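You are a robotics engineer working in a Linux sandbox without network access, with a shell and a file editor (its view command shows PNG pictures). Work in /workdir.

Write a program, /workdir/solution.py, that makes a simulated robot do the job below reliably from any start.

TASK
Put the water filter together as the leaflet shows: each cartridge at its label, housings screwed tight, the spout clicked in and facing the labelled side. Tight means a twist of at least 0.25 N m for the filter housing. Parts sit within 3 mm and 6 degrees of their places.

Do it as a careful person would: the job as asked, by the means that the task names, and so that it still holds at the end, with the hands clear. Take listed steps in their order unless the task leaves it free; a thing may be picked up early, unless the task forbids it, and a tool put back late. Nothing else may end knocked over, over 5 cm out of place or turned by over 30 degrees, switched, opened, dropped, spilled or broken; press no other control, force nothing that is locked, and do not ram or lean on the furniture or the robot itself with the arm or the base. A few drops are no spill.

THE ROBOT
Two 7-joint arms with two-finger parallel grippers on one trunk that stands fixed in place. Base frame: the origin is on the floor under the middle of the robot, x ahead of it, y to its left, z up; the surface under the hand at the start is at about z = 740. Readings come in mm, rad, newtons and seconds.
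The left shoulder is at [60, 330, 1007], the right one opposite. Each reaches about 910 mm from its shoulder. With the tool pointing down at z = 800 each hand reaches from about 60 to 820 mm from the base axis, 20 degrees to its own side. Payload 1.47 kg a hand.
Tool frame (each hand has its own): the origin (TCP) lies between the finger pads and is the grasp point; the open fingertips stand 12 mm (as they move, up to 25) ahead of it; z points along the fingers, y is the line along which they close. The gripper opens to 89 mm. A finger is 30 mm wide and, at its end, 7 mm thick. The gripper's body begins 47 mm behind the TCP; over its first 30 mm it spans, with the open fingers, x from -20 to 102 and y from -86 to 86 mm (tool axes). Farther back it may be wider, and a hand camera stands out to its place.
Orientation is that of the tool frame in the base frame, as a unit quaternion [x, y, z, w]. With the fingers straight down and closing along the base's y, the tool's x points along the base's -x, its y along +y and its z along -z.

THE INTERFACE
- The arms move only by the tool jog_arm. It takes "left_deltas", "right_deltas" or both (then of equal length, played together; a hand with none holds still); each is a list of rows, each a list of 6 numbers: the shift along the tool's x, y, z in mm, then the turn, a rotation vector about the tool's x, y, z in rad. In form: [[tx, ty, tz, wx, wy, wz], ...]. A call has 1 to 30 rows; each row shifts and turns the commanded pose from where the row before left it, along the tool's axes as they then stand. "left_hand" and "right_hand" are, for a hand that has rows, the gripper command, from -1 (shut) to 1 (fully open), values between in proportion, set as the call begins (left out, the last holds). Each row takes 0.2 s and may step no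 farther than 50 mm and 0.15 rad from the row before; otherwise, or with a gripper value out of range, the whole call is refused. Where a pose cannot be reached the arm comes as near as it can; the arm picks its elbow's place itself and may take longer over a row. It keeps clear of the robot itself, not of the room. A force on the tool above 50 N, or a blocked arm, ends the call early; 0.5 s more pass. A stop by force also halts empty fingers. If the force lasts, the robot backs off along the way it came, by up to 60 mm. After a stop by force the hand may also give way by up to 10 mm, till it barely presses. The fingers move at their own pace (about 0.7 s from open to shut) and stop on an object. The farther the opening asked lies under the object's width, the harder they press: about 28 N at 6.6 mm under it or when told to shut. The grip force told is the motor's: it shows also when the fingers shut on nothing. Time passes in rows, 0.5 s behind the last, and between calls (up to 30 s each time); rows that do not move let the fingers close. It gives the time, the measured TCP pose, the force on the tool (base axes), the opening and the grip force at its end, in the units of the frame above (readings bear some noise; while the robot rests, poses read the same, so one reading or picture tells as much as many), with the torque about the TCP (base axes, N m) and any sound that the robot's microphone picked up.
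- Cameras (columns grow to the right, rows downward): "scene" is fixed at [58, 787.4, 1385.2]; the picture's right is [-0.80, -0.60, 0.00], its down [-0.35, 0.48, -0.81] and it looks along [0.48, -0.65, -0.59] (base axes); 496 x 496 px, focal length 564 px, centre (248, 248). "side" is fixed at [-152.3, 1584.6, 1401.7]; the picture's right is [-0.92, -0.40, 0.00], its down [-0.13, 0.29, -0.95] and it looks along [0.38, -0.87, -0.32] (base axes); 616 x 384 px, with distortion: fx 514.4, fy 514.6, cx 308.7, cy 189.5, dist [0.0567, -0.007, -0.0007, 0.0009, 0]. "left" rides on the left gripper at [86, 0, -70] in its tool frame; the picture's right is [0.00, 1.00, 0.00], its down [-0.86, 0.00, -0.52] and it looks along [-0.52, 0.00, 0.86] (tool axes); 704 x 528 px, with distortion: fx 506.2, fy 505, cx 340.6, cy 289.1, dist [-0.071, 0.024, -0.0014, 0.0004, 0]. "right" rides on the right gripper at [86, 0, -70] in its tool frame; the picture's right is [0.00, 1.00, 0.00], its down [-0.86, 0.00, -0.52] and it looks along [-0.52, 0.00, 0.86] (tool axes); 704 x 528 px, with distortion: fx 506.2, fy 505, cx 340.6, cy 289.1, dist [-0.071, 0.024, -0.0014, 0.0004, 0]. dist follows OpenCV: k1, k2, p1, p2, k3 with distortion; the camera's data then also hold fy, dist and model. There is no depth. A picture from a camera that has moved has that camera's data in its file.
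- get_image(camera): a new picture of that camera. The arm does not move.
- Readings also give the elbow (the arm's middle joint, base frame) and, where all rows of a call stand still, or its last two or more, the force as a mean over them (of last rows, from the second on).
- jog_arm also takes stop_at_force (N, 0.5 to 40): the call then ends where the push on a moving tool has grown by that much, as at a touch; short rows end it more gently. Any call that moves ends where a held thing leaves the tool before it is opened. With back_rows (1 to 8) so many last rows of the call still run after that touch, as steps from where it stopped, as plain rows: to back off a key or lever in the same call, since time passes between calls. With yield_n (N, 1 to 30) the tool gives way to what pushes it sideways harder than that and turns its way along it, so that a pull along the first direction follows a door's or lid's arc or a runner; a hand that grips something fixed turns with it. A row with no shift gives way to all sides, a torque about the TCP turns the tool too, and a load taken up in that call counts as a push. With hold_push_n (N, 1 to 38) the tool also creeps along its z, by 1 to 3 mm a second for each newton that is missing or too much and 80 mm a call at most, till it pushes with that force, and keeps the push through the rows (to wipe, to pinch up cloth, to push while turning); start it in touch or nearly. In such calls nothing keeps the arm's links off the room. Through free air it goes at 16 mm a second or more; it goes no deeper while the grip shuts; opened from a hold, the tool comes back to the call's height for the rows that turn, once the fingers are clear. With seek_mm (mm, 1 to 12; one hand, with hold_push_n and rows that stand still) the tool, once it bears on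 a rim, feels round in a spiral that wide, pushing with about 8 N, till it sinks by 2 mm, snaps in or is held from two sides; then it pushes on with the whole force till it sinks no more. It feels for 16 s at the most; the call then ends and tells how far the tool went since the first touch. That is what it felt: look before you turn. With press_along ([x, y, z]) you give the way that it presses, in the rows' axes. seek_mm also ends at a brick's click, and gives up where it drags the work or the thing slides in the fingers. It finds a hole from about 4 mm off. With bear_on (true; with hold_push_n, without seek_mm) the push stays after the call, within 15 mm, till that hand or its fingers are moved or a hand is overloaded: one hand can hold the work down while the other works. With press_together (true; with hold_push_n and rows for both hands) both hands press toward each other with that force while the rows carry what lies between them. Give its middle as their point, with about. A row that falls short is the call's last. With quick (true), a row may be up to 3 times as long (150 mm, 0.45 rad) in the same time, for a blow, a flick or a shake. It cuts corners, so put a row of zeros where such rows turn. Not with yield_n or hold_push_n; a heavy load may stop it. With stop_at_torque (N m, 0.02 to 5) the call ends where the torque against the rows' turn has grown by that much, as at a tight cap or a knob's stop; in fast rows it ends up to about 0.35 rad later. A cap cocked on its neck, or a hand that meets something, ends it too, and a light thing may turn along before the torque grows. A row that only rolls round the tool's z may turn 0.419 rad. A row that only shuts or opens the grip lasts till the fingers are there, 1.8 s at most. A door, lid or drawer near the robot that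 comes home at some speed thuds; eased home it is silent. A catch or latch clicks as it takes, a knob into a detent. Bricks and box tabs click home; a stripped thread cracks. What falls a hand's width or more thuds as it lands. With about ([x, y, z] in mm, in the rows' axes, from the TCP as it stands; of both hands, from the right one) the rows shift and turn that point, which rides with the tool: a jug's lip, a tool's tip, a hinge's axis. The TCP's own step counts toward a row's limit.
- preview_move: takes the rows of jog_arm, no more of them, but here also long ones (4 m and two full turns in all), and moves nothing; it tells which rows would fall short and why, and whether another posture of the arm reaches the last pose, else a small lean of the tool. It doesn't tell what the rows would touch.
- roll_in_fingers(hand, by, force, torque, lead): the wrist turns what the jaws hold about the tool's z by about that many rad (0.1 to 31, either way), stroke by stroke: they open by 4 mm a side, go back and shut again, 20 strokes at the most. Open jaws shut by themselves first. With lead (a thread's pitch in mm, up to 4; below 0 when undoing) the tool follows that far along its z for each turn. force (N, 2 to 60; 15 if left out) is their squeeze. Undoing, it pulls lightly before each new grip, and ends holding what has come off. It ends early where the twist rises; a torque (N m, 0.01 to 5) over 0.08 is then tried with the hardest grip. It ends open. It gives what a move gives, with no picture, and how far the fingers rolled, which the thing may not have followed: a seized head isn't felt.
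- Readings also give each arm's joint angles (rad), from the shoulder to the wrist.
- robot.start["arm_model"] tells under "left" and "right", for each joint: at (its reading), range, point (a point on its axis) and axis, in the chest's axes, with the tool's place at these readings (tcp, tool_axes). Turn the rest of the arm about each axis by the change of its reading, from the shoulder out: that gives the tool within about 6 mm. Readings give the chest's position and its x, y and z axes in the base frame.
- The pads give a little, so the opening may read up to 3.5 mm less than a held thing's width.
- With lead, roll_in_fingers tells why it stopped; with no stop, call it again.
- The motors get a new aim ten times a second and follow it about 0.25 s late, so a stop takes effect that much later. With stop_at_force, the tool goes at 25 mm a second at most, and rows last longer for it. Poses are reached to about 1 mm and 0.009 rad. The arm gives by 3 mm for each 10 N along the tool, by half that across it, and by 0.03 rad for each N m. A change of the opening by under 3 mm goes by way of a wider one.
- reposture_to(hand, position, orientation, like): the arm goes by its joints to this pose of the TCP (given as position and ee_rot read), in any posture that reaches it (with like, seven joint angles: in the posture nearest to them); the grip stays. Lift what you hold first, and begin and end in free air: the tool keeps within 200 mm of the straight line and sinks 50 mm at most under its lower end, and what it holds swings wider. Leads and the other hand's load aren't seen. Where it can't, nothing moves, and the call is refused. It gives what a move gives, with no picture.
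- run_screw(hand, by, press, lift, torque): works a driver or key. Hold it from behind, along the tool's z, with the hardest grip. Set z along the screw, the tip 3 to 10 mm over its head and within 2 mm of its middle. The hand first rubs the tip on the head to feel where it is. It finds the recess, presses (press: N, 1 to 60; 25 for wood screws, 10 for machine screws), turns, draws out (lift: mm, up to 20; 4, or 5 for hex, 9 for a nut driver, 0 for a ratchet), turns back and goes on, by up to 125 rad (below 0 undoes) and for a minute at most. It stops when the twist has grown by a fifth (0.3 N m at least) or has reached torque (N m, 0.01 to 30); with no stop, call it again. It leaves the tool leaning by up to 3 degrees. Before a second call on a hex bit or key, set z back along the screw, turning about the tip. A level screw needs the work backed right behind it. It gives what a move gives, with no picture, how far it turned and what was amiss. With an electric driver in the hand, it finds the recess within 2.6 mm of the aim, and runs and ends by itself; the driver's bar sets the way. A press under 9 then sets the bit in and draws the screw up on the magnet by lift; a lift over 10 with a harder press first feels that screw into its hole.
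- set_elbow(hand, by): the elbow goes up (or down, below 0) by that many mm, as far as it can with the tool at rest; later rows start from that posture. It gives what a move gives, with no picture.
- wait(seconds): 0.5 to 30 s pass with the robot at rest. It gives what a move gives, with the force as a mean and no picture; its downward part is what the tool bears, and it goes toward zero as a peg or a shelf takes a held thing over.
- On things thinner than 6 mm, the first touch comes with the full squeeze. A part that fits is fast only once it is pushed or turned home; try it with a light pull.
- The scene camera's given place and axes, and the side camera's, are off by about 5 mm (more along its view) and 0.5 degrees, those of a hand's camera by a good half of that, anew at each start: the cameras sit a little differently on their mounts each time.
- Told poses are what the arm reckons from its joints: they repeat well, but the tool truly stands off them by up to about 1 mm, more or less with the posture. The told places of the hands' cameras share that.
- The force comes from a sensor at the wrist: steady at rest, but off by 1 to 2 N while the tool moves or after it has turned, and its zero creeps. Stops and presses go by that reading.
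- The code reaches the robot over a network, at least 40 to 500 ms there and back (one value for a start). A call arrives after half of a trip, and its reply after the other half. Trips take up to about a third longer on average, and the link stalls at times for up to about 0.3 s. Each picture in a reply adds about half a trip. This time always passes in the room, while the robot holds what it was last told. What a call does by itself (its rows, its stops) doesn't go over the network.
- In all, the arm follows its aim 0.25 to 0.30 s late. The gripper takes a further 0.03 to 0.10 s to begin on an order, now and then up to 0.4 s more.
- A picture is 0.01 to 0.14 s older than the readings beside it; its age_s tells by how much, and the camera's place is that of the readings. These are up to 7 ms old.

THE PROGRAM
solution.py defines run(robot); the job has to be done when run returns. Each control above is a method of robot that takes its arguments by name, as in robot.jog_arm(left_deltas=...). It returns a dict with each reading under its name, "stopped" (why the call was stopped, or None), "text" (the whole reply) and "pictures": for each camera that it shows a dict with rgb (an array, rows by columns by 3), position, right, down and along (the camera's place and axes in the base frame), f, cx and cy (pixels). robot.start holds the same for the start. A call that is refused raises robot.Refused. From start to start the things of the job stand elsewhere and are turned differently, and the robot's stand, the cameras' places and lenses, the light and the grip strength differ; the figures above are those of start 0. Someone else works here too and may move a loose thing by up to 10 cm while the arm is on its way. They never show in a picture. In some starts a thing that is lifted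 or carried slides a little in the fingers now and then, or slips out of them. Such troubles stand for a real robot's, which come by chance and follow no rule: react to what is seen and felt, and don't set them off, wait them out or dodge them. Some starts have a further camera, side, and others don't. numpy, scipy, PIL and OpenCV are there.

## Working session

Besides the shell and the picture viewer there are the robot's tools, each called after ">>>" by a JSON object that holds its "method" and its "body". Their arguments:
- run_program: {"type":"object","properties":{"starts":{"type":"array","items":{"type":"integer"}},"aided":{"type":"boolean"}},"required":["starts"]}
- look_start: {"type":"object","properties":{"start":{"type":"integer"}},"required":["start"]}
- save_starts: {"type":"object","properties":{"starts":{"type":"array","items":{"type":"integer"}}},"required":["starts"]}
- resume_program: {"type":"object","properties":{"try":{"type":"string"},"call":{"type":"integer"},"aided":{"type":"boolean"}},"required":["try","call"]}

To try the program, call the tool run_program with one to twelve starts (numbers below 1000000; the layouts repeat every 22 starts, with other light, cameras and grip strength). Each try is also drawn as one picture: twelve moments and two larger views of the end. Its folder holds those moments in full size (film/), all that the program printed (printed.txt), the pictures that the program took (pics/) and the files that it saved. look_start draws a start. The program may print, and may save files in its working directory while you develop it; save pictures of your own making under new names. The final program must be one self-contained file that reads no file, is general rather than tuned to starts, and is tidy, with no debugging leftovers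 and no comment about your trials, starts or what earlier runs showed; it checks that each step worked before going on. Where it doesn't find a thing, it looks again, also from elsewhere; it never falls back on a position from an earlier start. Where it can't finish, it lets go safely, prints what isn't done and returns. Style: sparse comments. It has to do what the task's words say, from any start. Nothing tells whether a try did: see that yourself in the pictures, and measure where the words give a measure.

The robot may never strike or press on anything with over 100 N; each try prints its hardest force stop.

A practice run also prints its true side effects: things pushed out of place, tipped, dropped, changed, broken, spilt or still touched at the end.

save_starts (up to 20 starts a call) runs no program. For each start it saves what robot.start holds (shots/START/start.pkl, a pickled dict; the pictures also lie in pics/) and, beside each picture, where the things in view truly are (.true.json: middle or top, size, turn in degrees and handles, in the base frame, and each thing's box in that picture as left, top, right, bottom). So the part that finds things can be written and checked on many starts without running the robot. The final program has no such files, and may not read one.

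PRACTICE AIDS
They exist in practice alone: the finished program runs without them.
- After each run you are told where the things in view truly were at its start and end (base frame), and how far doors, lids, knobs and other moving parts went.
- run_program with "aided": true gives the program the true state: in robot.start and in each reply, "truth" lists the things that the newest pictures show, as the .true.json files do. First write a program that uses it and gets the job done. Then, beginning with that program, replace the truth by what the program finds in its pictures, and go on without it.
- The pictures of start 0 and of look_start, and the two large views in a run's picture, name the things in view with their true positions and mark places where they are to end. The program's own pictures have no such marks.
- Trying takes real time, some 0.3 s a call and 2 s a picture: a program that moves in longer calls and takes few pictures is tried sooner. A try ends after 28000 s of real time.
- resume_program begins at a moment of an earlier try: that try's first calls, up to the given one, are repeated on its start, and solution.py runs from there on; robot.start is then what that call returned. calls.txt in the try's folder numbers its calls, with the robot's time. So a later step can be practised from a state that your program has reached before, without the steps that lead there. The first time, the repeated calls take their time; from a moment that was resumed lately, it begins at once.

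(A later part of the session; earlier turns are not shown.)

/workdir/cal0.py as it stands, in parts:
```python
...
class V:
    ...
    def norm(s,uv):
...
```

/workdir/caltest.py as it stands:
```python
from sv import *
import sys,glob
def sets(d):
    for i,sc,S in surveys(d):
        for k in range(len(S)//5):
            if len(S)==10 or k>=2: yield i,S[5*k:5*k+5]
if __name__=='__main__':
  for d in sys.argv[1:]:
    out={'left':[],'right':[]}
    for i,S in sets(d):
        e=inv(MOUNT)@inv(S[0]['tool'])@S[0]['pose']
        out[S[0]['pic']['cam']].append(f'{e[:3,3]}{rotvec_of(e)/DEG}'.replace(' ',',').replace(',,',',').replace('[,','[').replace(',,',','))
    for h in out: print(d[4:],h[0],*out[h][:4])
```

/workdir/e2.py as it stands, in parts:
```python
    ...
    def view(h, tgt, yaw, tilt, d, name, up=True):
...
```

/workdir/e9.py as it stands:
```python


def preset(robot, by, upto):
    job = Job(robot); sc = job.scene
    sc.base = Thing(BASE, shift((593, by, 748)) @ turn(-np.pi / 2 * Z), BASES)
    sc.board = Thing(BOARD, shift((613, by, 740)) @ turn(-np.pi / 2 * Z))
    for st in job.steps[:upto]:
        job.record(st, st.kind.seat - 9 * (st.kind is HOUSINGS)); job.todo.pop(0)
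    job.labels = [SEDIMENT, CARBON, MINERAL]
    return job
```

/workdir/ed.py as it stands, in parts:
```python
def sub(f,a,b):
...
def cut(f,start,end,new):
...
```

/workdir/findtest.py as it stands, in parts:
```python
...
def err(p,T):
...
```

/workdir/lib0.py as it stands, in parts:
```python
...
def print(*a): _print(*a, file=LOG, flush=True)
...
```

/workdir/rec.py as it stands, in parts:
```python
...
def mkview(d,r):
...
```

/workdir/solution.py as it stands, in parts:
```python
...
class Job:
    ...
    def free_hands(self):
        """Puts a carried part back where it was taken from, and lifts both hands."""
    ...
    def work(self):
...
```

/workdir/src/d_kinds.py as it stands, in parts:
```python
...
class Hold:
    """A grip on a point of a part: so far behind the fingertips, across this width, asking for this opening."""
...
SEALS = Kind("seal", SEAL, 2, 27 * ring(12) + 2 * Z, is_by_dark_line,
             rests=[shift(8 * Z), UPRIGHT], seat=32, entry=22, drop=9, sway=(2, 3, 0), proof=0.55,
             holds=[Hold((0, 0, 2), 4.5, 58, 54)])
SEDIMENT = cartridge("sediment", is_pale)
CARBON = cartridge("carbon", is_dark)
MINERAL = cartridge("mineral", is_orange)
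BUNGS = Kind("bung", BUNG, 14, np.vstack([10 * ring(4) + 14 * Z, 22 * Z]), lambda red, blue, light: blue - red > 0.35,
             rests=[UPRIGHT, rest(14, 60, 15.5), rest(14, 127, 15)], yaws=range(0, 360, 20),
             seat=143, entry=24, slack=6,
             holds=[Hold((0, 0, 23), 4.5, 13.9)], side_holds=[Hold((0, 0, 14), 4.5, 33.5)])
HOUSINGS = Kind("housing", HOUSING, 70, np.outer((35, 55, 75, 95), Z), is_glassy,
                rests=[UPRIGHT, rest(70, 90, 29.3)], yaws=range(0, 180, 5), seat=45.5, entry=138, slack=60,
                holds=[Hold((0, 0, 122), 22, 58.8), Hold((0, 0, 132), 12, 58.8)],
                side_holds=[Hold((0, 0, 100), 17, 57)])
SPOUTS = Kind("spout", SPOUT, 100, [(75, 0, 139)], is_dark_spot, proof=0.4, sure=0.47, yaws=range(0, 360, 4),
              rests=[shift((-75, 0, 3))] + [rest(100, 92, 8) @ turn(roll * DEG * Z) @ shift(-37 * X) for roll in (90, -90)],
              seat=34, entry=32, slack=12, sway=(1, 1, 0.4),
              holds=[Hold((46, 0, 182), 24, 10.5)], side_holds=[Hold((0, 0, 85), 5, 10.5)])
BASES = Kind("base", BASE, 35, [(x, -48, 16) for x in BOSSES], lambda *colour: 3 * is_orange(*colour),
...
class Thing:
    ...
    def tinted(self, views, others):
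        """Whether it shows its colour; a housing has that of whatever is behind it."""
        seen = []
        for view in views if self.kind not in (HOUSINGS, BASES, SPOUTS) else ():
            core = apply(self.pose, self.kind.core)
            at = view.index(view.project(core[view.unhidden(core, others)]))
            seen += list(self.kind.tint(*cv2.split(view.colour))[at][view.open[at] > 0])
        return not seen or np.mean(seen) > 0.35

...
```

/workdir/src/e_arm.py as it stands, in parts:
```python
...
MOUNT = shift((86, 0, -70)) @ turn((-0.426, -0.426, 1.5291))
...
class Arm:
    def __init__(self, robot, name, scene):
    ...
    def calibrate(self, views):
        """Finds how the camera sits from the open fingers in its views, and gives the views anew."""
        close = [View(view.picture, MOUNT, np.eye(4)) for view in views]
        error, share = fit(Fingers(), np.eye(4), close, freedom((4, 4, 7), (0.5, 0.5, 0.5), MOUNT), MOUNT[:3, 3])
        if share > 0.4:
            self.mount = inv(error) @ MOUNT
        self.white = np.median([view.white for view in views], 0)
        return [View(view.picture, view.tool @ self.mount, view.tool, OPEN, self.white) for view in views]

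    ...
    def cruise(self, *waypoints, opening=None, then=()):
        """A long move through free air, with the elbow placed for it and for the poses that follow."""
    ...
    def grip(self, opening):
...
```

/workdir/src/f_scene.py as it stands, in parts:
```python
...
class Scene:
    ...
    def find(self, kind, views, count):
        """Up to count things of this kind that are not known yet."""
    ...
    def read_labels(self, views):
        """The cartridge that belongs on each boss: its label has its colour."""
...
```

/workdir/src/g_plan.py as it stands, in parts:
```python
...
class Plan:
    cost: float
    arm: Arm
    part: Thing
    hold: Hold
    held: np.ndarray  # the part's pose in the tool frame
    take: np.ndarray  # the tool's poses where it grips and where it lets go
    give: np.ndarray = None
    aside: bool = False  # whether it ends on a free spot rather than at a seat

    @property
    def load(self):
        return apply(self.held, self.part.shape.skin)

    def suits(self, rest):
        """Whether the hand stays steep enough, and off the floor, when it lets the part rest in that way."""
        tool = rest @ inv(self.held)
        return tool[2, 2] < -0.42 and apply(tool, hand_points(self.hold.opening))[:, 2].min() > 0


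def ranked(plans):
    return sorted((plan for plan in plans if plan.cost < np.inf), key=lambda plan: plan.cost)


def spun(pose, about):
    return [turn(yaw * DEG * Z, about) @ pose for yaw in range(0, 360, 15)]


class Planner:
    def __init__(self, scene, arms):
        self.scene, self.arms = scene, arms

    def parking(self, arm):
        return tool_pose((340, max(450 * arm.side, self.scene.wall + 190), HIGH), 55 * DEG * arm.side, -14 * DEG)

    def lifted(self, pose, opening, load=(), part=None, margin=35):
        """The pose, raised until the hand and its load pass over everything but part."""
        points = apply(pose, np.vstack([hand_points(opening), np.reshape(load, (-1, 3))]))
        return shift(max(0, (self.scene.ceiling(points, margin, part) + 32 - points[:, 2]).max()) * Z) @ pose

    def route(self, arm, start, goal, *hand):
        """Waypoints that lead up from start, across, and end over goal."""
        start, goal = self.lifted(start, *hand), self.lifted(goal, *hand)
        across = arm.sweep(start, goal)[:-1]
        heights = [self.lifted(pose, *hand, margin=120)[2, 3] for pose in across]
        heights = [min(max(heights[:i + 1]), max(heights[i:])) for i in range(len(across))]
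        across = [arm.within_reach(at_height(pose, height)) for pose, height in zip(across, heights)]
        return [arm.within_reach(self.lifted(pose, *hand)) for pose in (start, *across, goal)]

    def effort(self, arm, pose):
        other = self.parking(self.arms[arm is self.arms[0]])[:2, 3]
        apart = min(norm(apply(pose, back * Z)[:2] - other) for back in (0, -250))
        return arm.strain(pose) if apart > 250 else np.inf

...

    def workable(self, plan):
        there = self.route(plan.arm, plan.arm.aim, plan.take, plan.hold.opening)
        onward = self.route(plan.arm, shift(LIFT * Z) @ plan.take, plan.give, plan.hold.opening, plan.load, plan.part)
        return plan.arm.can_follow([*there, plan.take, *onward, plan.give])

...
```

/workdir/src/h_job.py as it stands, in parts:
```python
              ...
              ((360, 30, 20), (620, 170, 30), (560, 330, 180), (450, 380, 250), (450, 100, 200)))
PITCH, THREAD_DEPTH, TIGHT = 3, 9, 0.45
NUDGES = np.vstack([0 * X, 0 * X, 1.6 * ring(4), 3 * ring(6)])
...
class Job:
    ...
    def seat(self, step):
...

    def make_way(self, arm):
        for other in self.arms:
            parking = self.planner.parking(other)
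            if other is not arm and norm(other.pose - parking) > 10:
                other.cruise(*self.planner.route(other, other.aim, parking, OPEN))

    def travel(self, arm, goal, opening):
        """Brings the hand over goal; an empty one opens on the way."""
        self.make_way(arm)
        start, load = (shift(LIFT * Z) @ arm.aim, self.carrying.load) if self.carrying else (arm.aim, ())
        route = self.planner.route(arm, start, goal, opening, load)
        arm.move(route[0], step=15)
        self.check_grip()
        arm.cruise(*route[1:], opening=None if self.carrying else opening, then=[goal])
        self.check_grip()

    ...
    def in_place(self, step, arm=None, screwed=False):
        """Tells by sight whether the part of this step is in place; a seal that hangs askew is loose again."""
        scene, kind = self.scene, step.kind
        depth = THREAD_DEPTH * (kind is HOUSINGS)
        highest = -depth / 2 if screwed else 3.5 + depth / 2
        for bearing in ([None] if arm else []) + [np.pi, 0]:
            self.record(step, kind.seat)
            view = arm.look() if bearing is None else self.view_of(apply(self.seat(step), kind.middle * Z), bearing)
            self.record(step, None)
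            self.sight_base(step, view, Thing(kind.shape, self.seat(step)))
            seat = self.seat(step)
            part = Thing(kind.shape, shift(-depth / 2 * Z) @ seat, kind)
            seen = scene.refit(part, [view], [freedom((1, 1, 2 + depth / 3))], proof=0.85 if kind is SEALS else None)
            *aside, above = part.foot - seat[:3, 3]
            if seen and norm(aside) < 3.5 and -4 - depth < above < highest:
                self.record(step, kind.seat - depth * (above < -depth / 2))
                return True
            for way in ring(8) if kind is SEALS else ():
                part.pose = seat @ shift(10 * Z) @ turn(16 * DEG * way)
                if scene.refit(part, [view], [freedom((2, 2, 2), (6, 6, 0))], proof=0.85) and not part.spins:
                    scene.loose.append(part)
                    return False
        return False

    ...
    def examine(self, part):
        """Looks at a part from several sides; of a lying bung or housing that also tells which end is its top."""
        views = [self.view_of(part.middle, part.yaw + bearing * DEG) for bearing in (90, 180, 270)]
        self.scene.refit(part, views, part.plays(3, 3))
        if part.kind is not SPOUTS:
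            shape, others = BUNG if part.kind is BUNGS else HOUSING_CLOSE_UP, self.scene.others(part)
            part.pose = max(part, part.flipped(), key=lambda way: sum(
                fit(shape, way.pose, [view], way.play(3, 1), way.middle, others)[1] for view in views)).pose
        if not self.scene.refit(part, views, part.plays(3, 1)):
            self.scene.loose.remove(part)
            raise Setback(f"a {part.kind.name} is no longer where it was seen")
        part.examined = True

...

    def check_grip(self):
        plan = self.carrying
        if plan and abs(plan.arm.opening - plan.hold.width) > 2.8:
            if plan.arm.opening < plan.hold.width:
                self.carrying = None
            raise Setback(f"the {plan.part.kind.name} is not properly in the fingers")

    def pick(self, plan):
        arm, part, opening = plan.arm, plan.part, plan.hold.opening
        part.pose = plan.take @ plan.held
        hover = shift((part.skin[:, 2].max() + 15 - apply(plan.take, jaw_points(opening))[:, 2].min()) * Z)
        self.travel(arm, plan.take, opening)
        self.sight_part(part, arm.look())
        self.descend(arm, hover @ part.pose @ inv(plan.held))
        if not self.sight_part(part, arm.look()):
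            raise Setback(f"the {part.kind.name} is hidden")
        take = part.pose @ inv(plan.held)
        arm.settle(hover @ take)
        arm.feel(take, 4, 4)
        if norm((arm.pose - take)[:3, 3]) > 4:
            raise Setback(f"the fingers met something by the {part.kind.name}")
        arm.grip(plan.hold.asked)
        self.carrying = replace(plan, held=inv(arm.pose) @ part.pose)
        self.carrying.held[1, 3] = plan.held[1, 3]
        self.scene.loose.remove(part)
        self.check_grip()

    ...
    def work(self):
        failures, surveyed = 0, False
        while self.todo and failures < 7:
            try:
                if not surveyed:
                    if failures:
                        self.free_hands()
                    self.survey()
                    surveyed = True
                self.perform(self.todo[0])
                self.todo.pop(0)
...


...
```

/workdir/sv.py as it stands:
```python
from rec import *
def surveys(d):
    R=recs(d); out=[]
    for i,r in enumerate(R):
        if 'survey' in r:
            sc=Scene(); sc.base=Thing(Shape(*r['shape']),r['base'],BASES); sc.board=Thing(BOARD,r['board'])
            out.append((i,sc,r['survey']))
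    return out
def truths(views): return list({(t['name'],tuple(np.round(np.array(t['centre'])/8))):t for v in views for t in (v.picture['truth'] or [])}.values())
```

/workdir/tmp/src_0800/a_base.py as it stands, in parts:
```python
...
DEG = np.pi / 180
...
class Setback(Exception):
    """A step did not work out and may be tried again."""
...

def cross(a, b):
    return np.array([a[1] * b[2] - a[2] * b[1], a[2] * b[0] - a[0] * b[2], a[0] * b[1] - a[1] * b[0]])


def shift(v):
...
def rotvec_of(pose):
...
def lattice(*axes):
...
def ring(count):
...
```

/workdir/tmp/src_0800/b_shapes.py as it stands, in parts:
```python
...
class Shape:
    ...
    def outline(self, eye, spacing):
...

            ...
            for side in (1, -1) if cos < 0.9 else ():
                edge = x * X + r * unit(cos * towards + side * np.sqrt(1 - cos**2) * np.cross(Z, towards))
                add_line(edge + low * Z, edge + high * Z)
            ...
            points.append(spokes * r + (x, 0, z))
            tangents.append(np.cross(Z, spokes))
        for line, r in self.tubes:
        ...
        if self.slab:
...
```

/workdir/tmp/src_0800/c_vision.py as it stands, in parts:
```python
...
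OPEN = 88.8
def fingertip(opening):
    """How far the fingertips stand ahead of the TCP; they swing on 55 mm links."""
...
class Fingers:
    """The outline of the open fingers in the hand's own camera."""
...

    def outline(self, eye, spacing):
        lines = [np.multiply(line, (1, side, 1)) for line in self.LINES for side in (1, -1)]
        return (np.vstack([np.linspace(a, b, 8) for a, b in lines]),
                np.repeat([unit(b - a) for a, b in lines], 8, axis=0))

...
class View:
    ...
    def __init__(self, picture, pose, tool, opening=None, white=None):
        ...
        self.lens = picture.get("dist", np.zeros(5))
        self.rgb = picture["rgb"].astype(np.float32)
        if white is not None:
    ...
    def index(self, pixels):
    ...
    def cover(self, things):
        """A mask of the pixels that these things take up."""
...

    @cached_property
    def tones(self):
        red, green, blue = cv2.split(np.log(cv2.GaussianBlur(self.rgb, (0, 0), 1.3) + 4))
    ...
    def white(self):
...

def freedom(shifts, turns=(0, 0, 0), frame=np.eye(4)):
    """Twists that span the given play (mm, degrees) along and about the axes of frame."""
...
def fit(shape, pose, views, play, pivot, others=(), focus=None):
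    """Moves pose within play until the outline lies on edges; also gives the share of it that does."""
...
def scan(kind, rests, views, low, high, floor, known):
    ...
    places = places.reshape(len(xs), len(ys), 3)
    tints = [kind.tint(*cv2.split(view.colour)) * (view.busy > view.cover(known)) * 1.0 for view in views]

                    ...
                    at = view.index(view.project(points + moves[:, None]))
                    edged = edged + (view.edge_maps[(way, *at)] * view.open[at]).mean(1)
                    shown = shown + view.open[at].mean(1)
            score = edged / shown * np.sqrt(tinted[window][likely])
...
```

```bash
cd /workdir && cat > tmp/b.py <<'EOF'
from ed import *
# memory
sub('c_vision.py','self.rgb = picture["rgb"].astype(np.float32)','self.rgb, self.tints = picture["rgb"], {}')
cut('c_vision.py','''    @cached_property
    def tones(self):''','''    @cached_property
    def brightest''','''    @property
    def tones(self):
        red, green, blue = cv2.split(np.log(cv2.GaussianBlur(np.float32(self.rgb), (0, 0), 1.3) + 4))
        return np.dstack([red - green, blue - green, green])

''')
cut('c_vision.py','''    @cached_property
    def colour(self):''','''def freedom(''','''    @property
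    def colour(self):
        """Logs of red/green, of blue/green and of brightness, each against white."""
        return self.tones - np.float32([*self.white, self.brightest[2]])

    def tint(self, kind):
        """A mask of the pixels that have the colour of this kind."""
        if kind not in self.tints:
            self.tints[kind] = np.uint8(kind.tint(*cv2.split(self.colour)))
        return self.tints[kind]

    def gradients(self, blur):
        image = cv2.GaussianBlur(np.log(np.float32(self.rgb) + 25), (0, 0), blur)
        return [cv2.Sobel(image, -1, *way, scale=1000) for way in ((1, 0), (0, 1))]

    @cached_property
    def slopes(self):
        return np.int16(self.gradients(0.9))

    @cached_property
    def grain(self):
        return max(float(np.median(norm(self.slopes[0, ::3, ::3], axis=2))), 24)

    @cached_property
    def edge_maps(self):
        """For eight directions, how surely (in percent) a sharp edge lies near each pixel."""
        (gx, gy), (wide_x, wide_y) = np.float32(self.slopes), self.gradients(3.5)
        maps = []
        for c, s, _ in ring(16)[:8].astype(np.float32):
            edge = length(c * gx + s * gy) - 1.5 * length(c * gy - s * gx) - 0.7 * length(c * wide_x + s * wide_y)
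            edge = cv2.blur(edge.clip(0), (3, 3))
            edge = np.uint8(100.5 * edge**2 / (edge**2 + (1.5 * self.grain) ** 2))
            maps.append(cv2.blur(cv2.dilate(edge, np.ones((3, 3))), (5, 5)))
        return np.array(maps)

    @cached_property
    def busy(self):
        """A mask of the pixels that have an edge nearby."""
        return self.open * cv2.dilate(self.open * (self.edge_maps.max(0) > 40), np.ones((81, 81)))

    def edge_profiles(self, pixels, normals, offsets):
        """The strength of edges that cross each normal, at the given offsets along it."""
        at = (pixels[:, None] + normals[:, None] * offsets[:, None]).astype(np.float32)
        sideways = (normals[:, None, ::-1] * (1.5, -1.5)).astype(np.float32)
        gx, gy = (sum(np.float32(cv2.remap(g, at + k * sideways, None, cv2.INTER_CUBIC)) for k in (-1, 0, 1)) / 3
                  for g in self.slopes)
        c, s = np.float32(normals.T[:, :, None, None])
        strength = length(c * gx + s * gy) - 1.5 * length(c * gy - s * gx)
        return strength.clip(0) / self.grain * self.open[self.index(at)]


''')
sub('a_base.py','''def cross(a, b):''','''def length(v):
    return np.sqrt(v[..., 0] ** 2 + v[..., 1] ** 2 + v[..., 2] ** 2)


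def cross(a, b):''')
sub('c_vision.py','tints = [kind.tint(*cv2.split(view.colour)) * (view.busy > view.cover(known)) * 1.0 for view in views]','tints = [view.tint(kind) * (view.busy > view.cover(known)) for view in views]')
sub('c_vision.py','* view.open[at]).mean(1)\n                    shown','* view.open[at]).mean(1) / 100\n                    shown')
sub('d_kinds.py','self.kind.tint(*cv2.split(view.colour))[at]','view.tint(self.kind)[at]')
# calibration
sub('e_arm.py','''        error, share = fit(Fingers(), np.eye(4), close, freedom((4, 4, 7), (0.5, 0.5, 0.5), MOUNT), MOUNT[:3, 3])
        if share > 0.4:
''','''        play = freedom((4, 4, 5), (0.4, 0.4, 0.4), MOUNT)
        error, share = max((fit(Fingers(), shift(MOUNT[:3, :3] @ guess), close, play, MOUNT[:3, 3])
                            for guess in lattice((-5, 0, 5), (-3, 3), range(-18, 19, 6))), key=lambda entry: entry[1])
        for _ in range(2):
            error, share = fit(Fingers(), shift(error[:3, 3]), close, play, MOUNT[:3, 3])
        if share > 0.5:
''')
# ghosts
sub('h_job.py','''        for bearing in ([None] if arm else []) + [np.pi, 0]:
''','''        scene.loose = [thing for thing in scene.loose if norm(thing.foot - self.seat(step)[:3, 3]) > 25]
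        for bearing in ([None] if arm else []) + [np.pi, 0]:
''')
# make way
cut('h_job.py','''    def make_way(self''','''    def travel(''','')
sub('h_job.py','self.make_way(arm)','self.planner.make_way(arm)')
sub('g_plan.py','''    def effort(self''','''    def make_way(self, arm):
        """Parks the other arm."""
        for other in self.arms:
            if other is not arm and norm(other.pose - self.parking(other)) > 10:
                other.cruise(*self.route(other, other.aim, self.parking(other), OPEN))

    def effort(self''')
sub('g_plan.py','''    def workable(self, plan):
''','''    def workable(self, plan):
        self.make_way(plan.arm)
''')
# grip
cut('h_job.py','''    def check_grip(self):''','''    def pick(''','''    def check_grip(self):
        plan = self.carrying
        if plan and plan.arm.opening < plan.hold.asked + 1.5:
            self.carrying = None
            raise Setback(f"the {plan.part.kind.name} has slipped out of the fingers")

''')
sub('h_job.py','''        arm.grip(plan.hold.asked)
''','''        arm.grip(plan.hold.asked)
        if abs(arm.opening - plan.hold.width) > 2.7:
            arm.grip(opening)
            raise Setback(f"the {part.kind.name} is not properly in the fingers")
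''')
sub('h_job.py','''        self.scene.loose.remove(part)
        self.check_grip()
''','''        self.scene.loose.remove(part)
''')
sub('h_job.py','3, 9, 0.45','3, 9, 0.4')
sub('d_kinds.py','[Hold((0, 0, 122), 22, 58.8), Hold((0, 0, 132), 12, 58.8)]','[Hold((0, 0, 122), 22, 58), Hold((0, 0, 132), 12, 58)]')
sub('d_kinds.py','holds=[Hold((46, 0, 182), 24, 10.5)], side_holds=[Hold((0, 0, 85), 5, 10.5)]','holds=[Hold((46, 0, 182), 24, 10)], side_holds=[Hold((0, 0, 85), 5, 10)]')
EOF
./py tmp/b.py; cat > tmp/a.py <<'EOF'
from caltest import *
import types
for d in sys.argv[1:]:
    out={'left':[],'right':[]}
    for i,S in list(sets(d))[:6]:
        V=[mkview(d,r) for r in S]; a=types.SimpleNamespace(mount=MOUNT); F=[]; of=dev.fit; dev.fit=lambda *x:(F.append(of(*x)),F[-1])[1]
        t0=time.time(); Arm.calibrate(a,V); dev.fit=of; e=inv(MOUNT)@a.mount
        sh=np.array([s for _,s in F])
        out[S[0]['pic']['cam']].append(f'{e[:3,3]}{rotvec_of(e)/DEG} {sh[-1]:.2f} n{(sh>sh[-1]-0.06).sum()} {time.time()-t0:.0f}s;'.replace('  ',' '))
    for h in out: print(d[4:],h[0],*out[h][:3])
EOF
(./py tmp/a.py 019_start{36,35,24,28,41,43} > tmp/d1.txt 2>&1 & ./py tmp/a.py 020_start{45,49,52,54,56,59} > tmp/d2.txt 2>&1; wait); cat tmp/d1.txt tmp/d2.txt
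```

```text
start36 l [-0.5 0.6 -5.9][0.3 0. 0. ] 0.98 n23 18s;
start36 r [ 0.4 1.1 -1.2][ 0.1 -0. -0.2] 0.97 n19 19s;
start35 l [-2. -2.2 -3.1][ 0.2 0.1 -0.1] 0.86 n22 19s;
start35 r [ 0.5 2.2 -4.4][ 0.1 0. -0.1] 0.96 n18 20s;
start24 l [-1.4 0.5 -0.7][ 0. -0.2 0.1] 0.98 n19 20s;
start24 r [ 0.7 0.7 -3.1][0.1 0.2 0.1] 0.98 n21 19s;
start28 l [-0.4 -0.3 1.9][-0.  0.1 0.1] 0.99 n21 19s; [-0.3 0.2 -1.7][0.2 0. 0.1] 0.90 n19 20s;
start28 r [-1.5 -1.8 -2.8][ 0.2 -0. -0.1] 0.88 n20 19s; [-1.6 -1.8 -3.5][ 0.2 0. -0.1] 0.88 n18 19s;
start41 l [ 1.4 0.7 -1. ][ 0.  0.3 -0.4] 0.99 n21 20s; [ 1.4 0.8 -1.3][ 0.1 0.3 -0.4] 0.99 n20 20s; [ 1.4 0.7 -1. ][ 0.  0.3 -0.4] 0.99 n19 20s;
start41 r [-1.1 -0.9 -0.1][ 0.2 -0.2 -0.1] 0.97 n21 21s; [-1.1 -0.9 -0.1][ 0.2 -0.2 -0.1] 0.98 n19 20s; [-1.2 -0.9 -0.6][ 0.2 -0.1 -0.1] 0.97 n20 20s;
start43 l [ 0.4 -0.3 2.8][-0.  0.2 -0.3] 0.99 n21 21s;
start43 r [-0.  0.1 0.6][ 0.1 -0.  0.2] 0.97 n19 19s;
start45 l [-1.2 0.9 4.5][-0.2 0.  0.4] 0.99 n19 18s;
start45 r [ 0.3 1.8 -3.3][ 0.1 0. -0.1] 0.98 n18 19s;
start49 l [-1.7 2. 13.9][-0.  0. -0.1] 0.92 n10 19s; [-1.7 2. 13.9][-0.  0. -0.1] 0.92 n10 19s; [-1.7 2. 13.9][-0.  0. -0.1] 0.91 n10 19s;
start49 r [2.1 1.5 0. ][ 0.1 0.3 -0.2] 0.96 n15 21s; [2.1 1.5 0.1][ 0.1 0.3 -0.2] 0.95 n14 20s; [2.1 1.5 0.1][ 0.1 0.3 -0.2] 0.96 n14 20s;
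start52 l [ 0.1 0.3 -7.4][0.3 0.1 0.2] 0.99 n27 19s; [ 0.1 0.3 -7.7][0.4 0.1 0.2] 0.98 n24 20s; [ 0.1 0.3 -8.1][0.3 0. 0.1] 0.97 n26 20s;
start52 r [-1.2 -1.5 8. ][-0.1 -0.2 -0. ] 0.97 n17 21s; [-1.1 -1.5 7.9][-0.1 -0.2 -0. ] 0.97 n17 19s; [-1.2 -1.5 7.6][-0.1 -0.2 -0. ] 0.95 n16 20s;
start54 l [-1.3 -2.4 2.6][0.1 0. 0.3] 0.99 n19 20s;
start54 r [ 1.6 -1.2 1.3][ 0.1 0.2 -0. ] 0.95 n18 20s;
start56 l [-0.  0.4 2.9][-0.2 0.1 0.2] 0.98 n21 20s;
start56 r [ 1.6 -0.  7.2][-0.1 -0.1 0. ] 0.94 n18 19s;
start59 l [2.3 2.9 1. ][0.1 0.3 0. ] 0.90 n14 9s; [2.3 2.9 1. ][0.1 0.4 0. ] 0.89 n13 9s; [2.1 2.8 0.5][0.1 0.4 0. ] 0.90 n16 10s;
start59 r [3.2 1.8 5.4][ 0.  0. -0.1] 0.93 n13 9s; [3.2 1.8 5.4][ 0.  0. -0.1] 0.93 n14 9s; [3.2 1.8 5.4][ 0.  0. -0.1] 0.93 n13 8s;
```

```bash
cd /workdir && cat > tmp/b.py <<'EOF'
from ed import *
sub('c_vision.py','''    def outline(self, eye, spacing):
        lines = [np.multiply(line, (1, side, 1)) for line in self.LINES for side in (1, -1)]
''','''    def __init__(self, opening):
        self.offset = 0, (opening - OPEN) / 2, fingertip(opening) - fingertip(OPEN)

    def outline(self, eye, spacing):
        lines = [np.add(line, self.offset) * (1, side, 1) for line in self.LINES for side in (1, -1)]
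''')
cut('e_arm.py','''        play = freedom((4, 4, 5)''','''        if share > 0.5''','''        fingers, play = Fingers(self.opening), freedom((4, 4, 5), (0.4, 0.4, 0.4), MOUNT)
        error, share = max((fit(fingers, shift(MOUNT[:3, :3] @ guess), close, play, MOUNT[:3, 3])
                            for guess in lattice((-3, 3), (-2, 2), range(-14, 15, 7))), key=lambda entry: entry[1])
        for _ in range(2):
            error, share = fit(fingers, shift(error[:3, 3]), close, play, MOUNT[:3, 3])
''')
EOF
./py tmp/b.py; grep -n "op 8[5-7]" runs/019_start28/log.txt | head -3 | cut -c1-120; cat > survtest.py <<'EOF'
"""re-run the first survey of runs offline"""
from caltest import *
import types,resource
from findtest import err
for d in sys.argv[1:]:
    i,sc,S=surveys(d)[0]; views=[]
    for k in range(2):
        a=types.SimpleNamespace(mount=MOUNT,opening=88.8); views+=Arm.calibrate(a,[mkview(d,r) for r in S[5*k:5*k+5]])
    T=truths(views); row=[]; t0=time.process_time()
    for kind,n in ((BUNGS,3),(HOUSINGS,3),(MINERAL,1),(CARBON,1),(SEALS,3),(SEDIMENT,1),(SPOUTS,1)):
        t1=time.process_time(); f=sc.find(kind,views,n); sc.loose+=f
        row.append(f"{kind.name[:3]} {len(f)} {max([norm(err(p,T)) for p in f]+[0]):.0f}mm {time.process_time()-t1:.0f}s;")
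    print(d,*row,[k.name[:3] for k in sc.read_labels(views)],'rss',resource.getrusage(0).ru_maxrss//1024,flush=True)
EOF
(./py survtest.py 019_start36 020_start49 > tmp/d1.txt 2>&1 & ./py survtest.py 020_start{52,59} > tmp/d2.txt 2>&1; wait); cat tmp/d1.txt tmp/d2.txt
```

```text
230:[320 803s]  . jog_arm l [340.6, 450.4, 1091.1] op 86.3 F [0.9, 0.1, -0.9] M [-4. 15. -3.]   
284:[417 1086s]  . jog_arm l [340.5, 450.0, 1091.0] op 86.3 F [0.9, 0.5, -1.1] M [-13.  15.  -1.]   
019_start36 bun 3 4mm 5s; hou 3 3mm 82s; min 1 2mm 1s; car 1 2mm 2s; sea 3 3mm 2s; sed 1 2mm 4s; spo 1 2mm 35s; ['sed', 'car', 'min'] rss 295
020_start49 bun 3 3mm 6s; hou 3 3mm 59s; min 1 2mm 1s; car 1 2mm 3s; sea 3 5mm 2s; sed 1 3mm 4s; spo 1 2mm 31s; ['sed', 'car', 'min'] rss 295
020_start52 bun 3 4mm 3s; hou 3 3mm 9s; min 1 2mm 8s; car 1 3mm 2s; sea 3 2mm 3s; sed 1 4mm 39s; spo 1 3mm 35s; ['sed', 'car', 'min'] rss 292
020_start59 bun 3 3mm 3s; hou 3 3mm 65s; min 1 3mm 1s; car 1 2mm 3s; sea 3 2mm 2s; sed 1 3mm 3s; spo 1 2mm 34s; ['sed', 'car', 'min'] rss 299
```

```bash
cd /workdir && cat > tmp/a.py <<'EOF'
from caltest import *
import cProfile,pstats,resource
d='020_start59'; i,sc,S=surveys(d)[0]; views=[mkview(d,r) for r in S]
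print(resource.getrusage(0).ru_maxrss//1024)
sc.loose+=sc.find(BUNGS,views,3)
print(resource.getrusage(0).ru_maxrss//1024)
p=cProfile.Profile(); p.enable(); sc.loose+=sc.find(HOUSINGS,views,3); sc.find(SPOUTS,views,1); p.disable()
pstats.Stats(p).sort_stats('cumtime').print_stats(14)
print(resource.getrusage(0).ru_maxrss//1024)
EOF
./py tmp/a.py | cut -c1-150 | grep -v '^$'
```

```text
102
226
         73588646 function calls (73588644 primitive calls) in 131.673 seconds
   Ordered by: cumulative time
   List reduced from 274 to 14 due to restriction <14>
   ncalls  tottime  percall  cumtime  percall filename:lineno(function)
        2    0.008    0.004  131.688   65.844 /workdir/src/f_scene.py:80(find)
        3   15.670    5.223  121.909   40.636 /workdir/src/c_vision.py:232(scan)
    38622    1.243    0.000   72.508    0.002 /workdir/src/c_vision.py:90(trace)
    38622    7.211    0.000   59.954    0.002 /workdir/src/b_shapes.py:23(outline)
   263026   23.088    0.000   33.257    0.000 /workdir/src/c_vision.py:70(project)
   231558    2.596    0.000   11.310    0.000 /workdir/src/b_shapes.py:27(add_line)
       25    2.458    0.098    9.737    0.389 /workdir/src/c_vision.py:183(fit)
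    43462    4.529    0.000    9.659    0.000 /workdir/src/b_shapes.py:59(hides)
  1247484    0.881    0.000    8.358    0.000 {method 'clip' of 'numpy.ndarray' objects}
278
```

```bash
cd /workdir && sed -i 's/np.cross(Z, towards)/cross(Z, towards)/; s/np.cross(Z, spokes))/cross(Z, spokes.T).T)/' src/b_shapes.py && cat > e11.py <<'EOF'


def _run(robot):
    job = preset(robot, 15, 12)
    job.work()
    job.free_hands()
    print(job.todo)
EOF
./mk "e9.py e11.py" && sed -i 's/failures < 7/failures < 3/' solution.py
```

```text
(no output)
```

>>> {"method": "resume_program", "body": {"try": "015_start2", "call": 479, "aided": true}}

```text
start 2: the program ran to its end; ended at 1409 s after 116 calls; force stops 0; side effects: none; picture: runs/021_start2/film.png
truly, at the start (base frame, mm): housing seal middle [718.0, 115.0, 758.0], turned -90.0 degrees; sediment cartridge middle [486.0, 403.0, 800.0], turned -4.0 degrees; cartridge bung middle [501.0, 29.0, 763.0], turned 131.0 degrees; housing seal middle [718.0, 15.0, 758.0], turned -90.0 degrees; carbon cartridge middle [591.0, 523.0, 792.0], turned -77.0 degrees; cartridge bung middle [751.0, 255.0, 763.0], turned -27.0 degrees; housing seal middle [718.0, -85.0, 758.0], turned -90.0 degrees; mineral cartridge middle [409.0, 224.0, 792.0], turned 170.0 degrees; cartridge bung middle [551.0, 396.0, 763.0], turned -7.0 degrees; filter housing middle [477.0, -108.0, 820.0], turned -113.0 degrees; filter housing middle [527.0, -343.0, 820.0], turned -179.0 degrees; filter housing middle [605.0, -228.0, 820.0], turned -153.0 degrees; filter spout middle [710.0, -298.0, 852.0], turned -160.0 degrees; filter base middle [593.0, 15.0, 783.0], turned -90.0 degrees; prep board middle [613.0, 15.0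, 757.0], turned -90.0 degrees
truly, at the end (base frame, mm): housing seal middle [592.0, 126.0, 783.0], turned 175.0 degrees; sediment cartridge middle [593.0, 125.0, 851.0], turned -19.0 degrees; housing seal middle [593.0, -45.0, 783.0], turned 157.0 degrees; carbon cartridge middle [593.0, 40.0, 851.0], turned -167.0 degrees; housing seal middle [593.0, 40.0, 783.0], turned -81.0 degrees; mineral cartridge middle [593.0, -45.0, 851.0], turned 81.0 degrees; filter housing middle [592.0, 125.0, 857.0], turned -33.0 degrees; filter housing middle [593.0, 40.0, 857.0], turned 171.0 degrees; filter housing middle [593.0, -45.0, 857.0], turned -146.0 degrees; filter spout middle [557.0, -110.0, 883.0], turned -90.0 degrees; filter base middle [593.0, 15.0, 783.0], turned -90.0 degrees; prep board middle [613.0, 15.0, 757.0], turned -90.0 degrees; leaflet middle [883.0, 15.0, 873.0], turned -90.0 degrees
[]
t 1409 cpu 95 calls 116 wall 217
```

```bash
cd /workdir && ls && cat mk && wc -l src/*
```

```text
bench.py
bench2.py
cal0.py
caltest.py
cover.py
dev.py
dry.py
e1.py
e10.py
e11.py
e2.py
e3.py
e4.py
e5.py
e6.py
e7.py
e8.py
e9.py
ed.py
findtest.py
kin.py
lg
lib0.py
loadtest.py
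meas.py
mk
montage.py
pics
py
rec.py
runs
setup.py
shots
solution.py
src
start0
survtest.py
sv.py
tmp
truth.py
z_debug.py
z_over.py
#!/bin/bash
cd /workdir
if [ "$1" = final ]; then cat src/[a-h]_*.py > solution.py; else cat src/[a-h]_*.py z_debug.py $1 > solution.py; fi
python3 -c "import ast;ast.parse(open('solution.py').read())" && python3 solution.py
   69 src/a_base.py
  120 src/b_shapes.py
  270 src/c_vision.py
  174 src/d_kinds.py
  276 src/e_arm.py
  149 src/f_scene.py
  192 src/g_plan.py
  393 src/h_job.py
 1643 total
```

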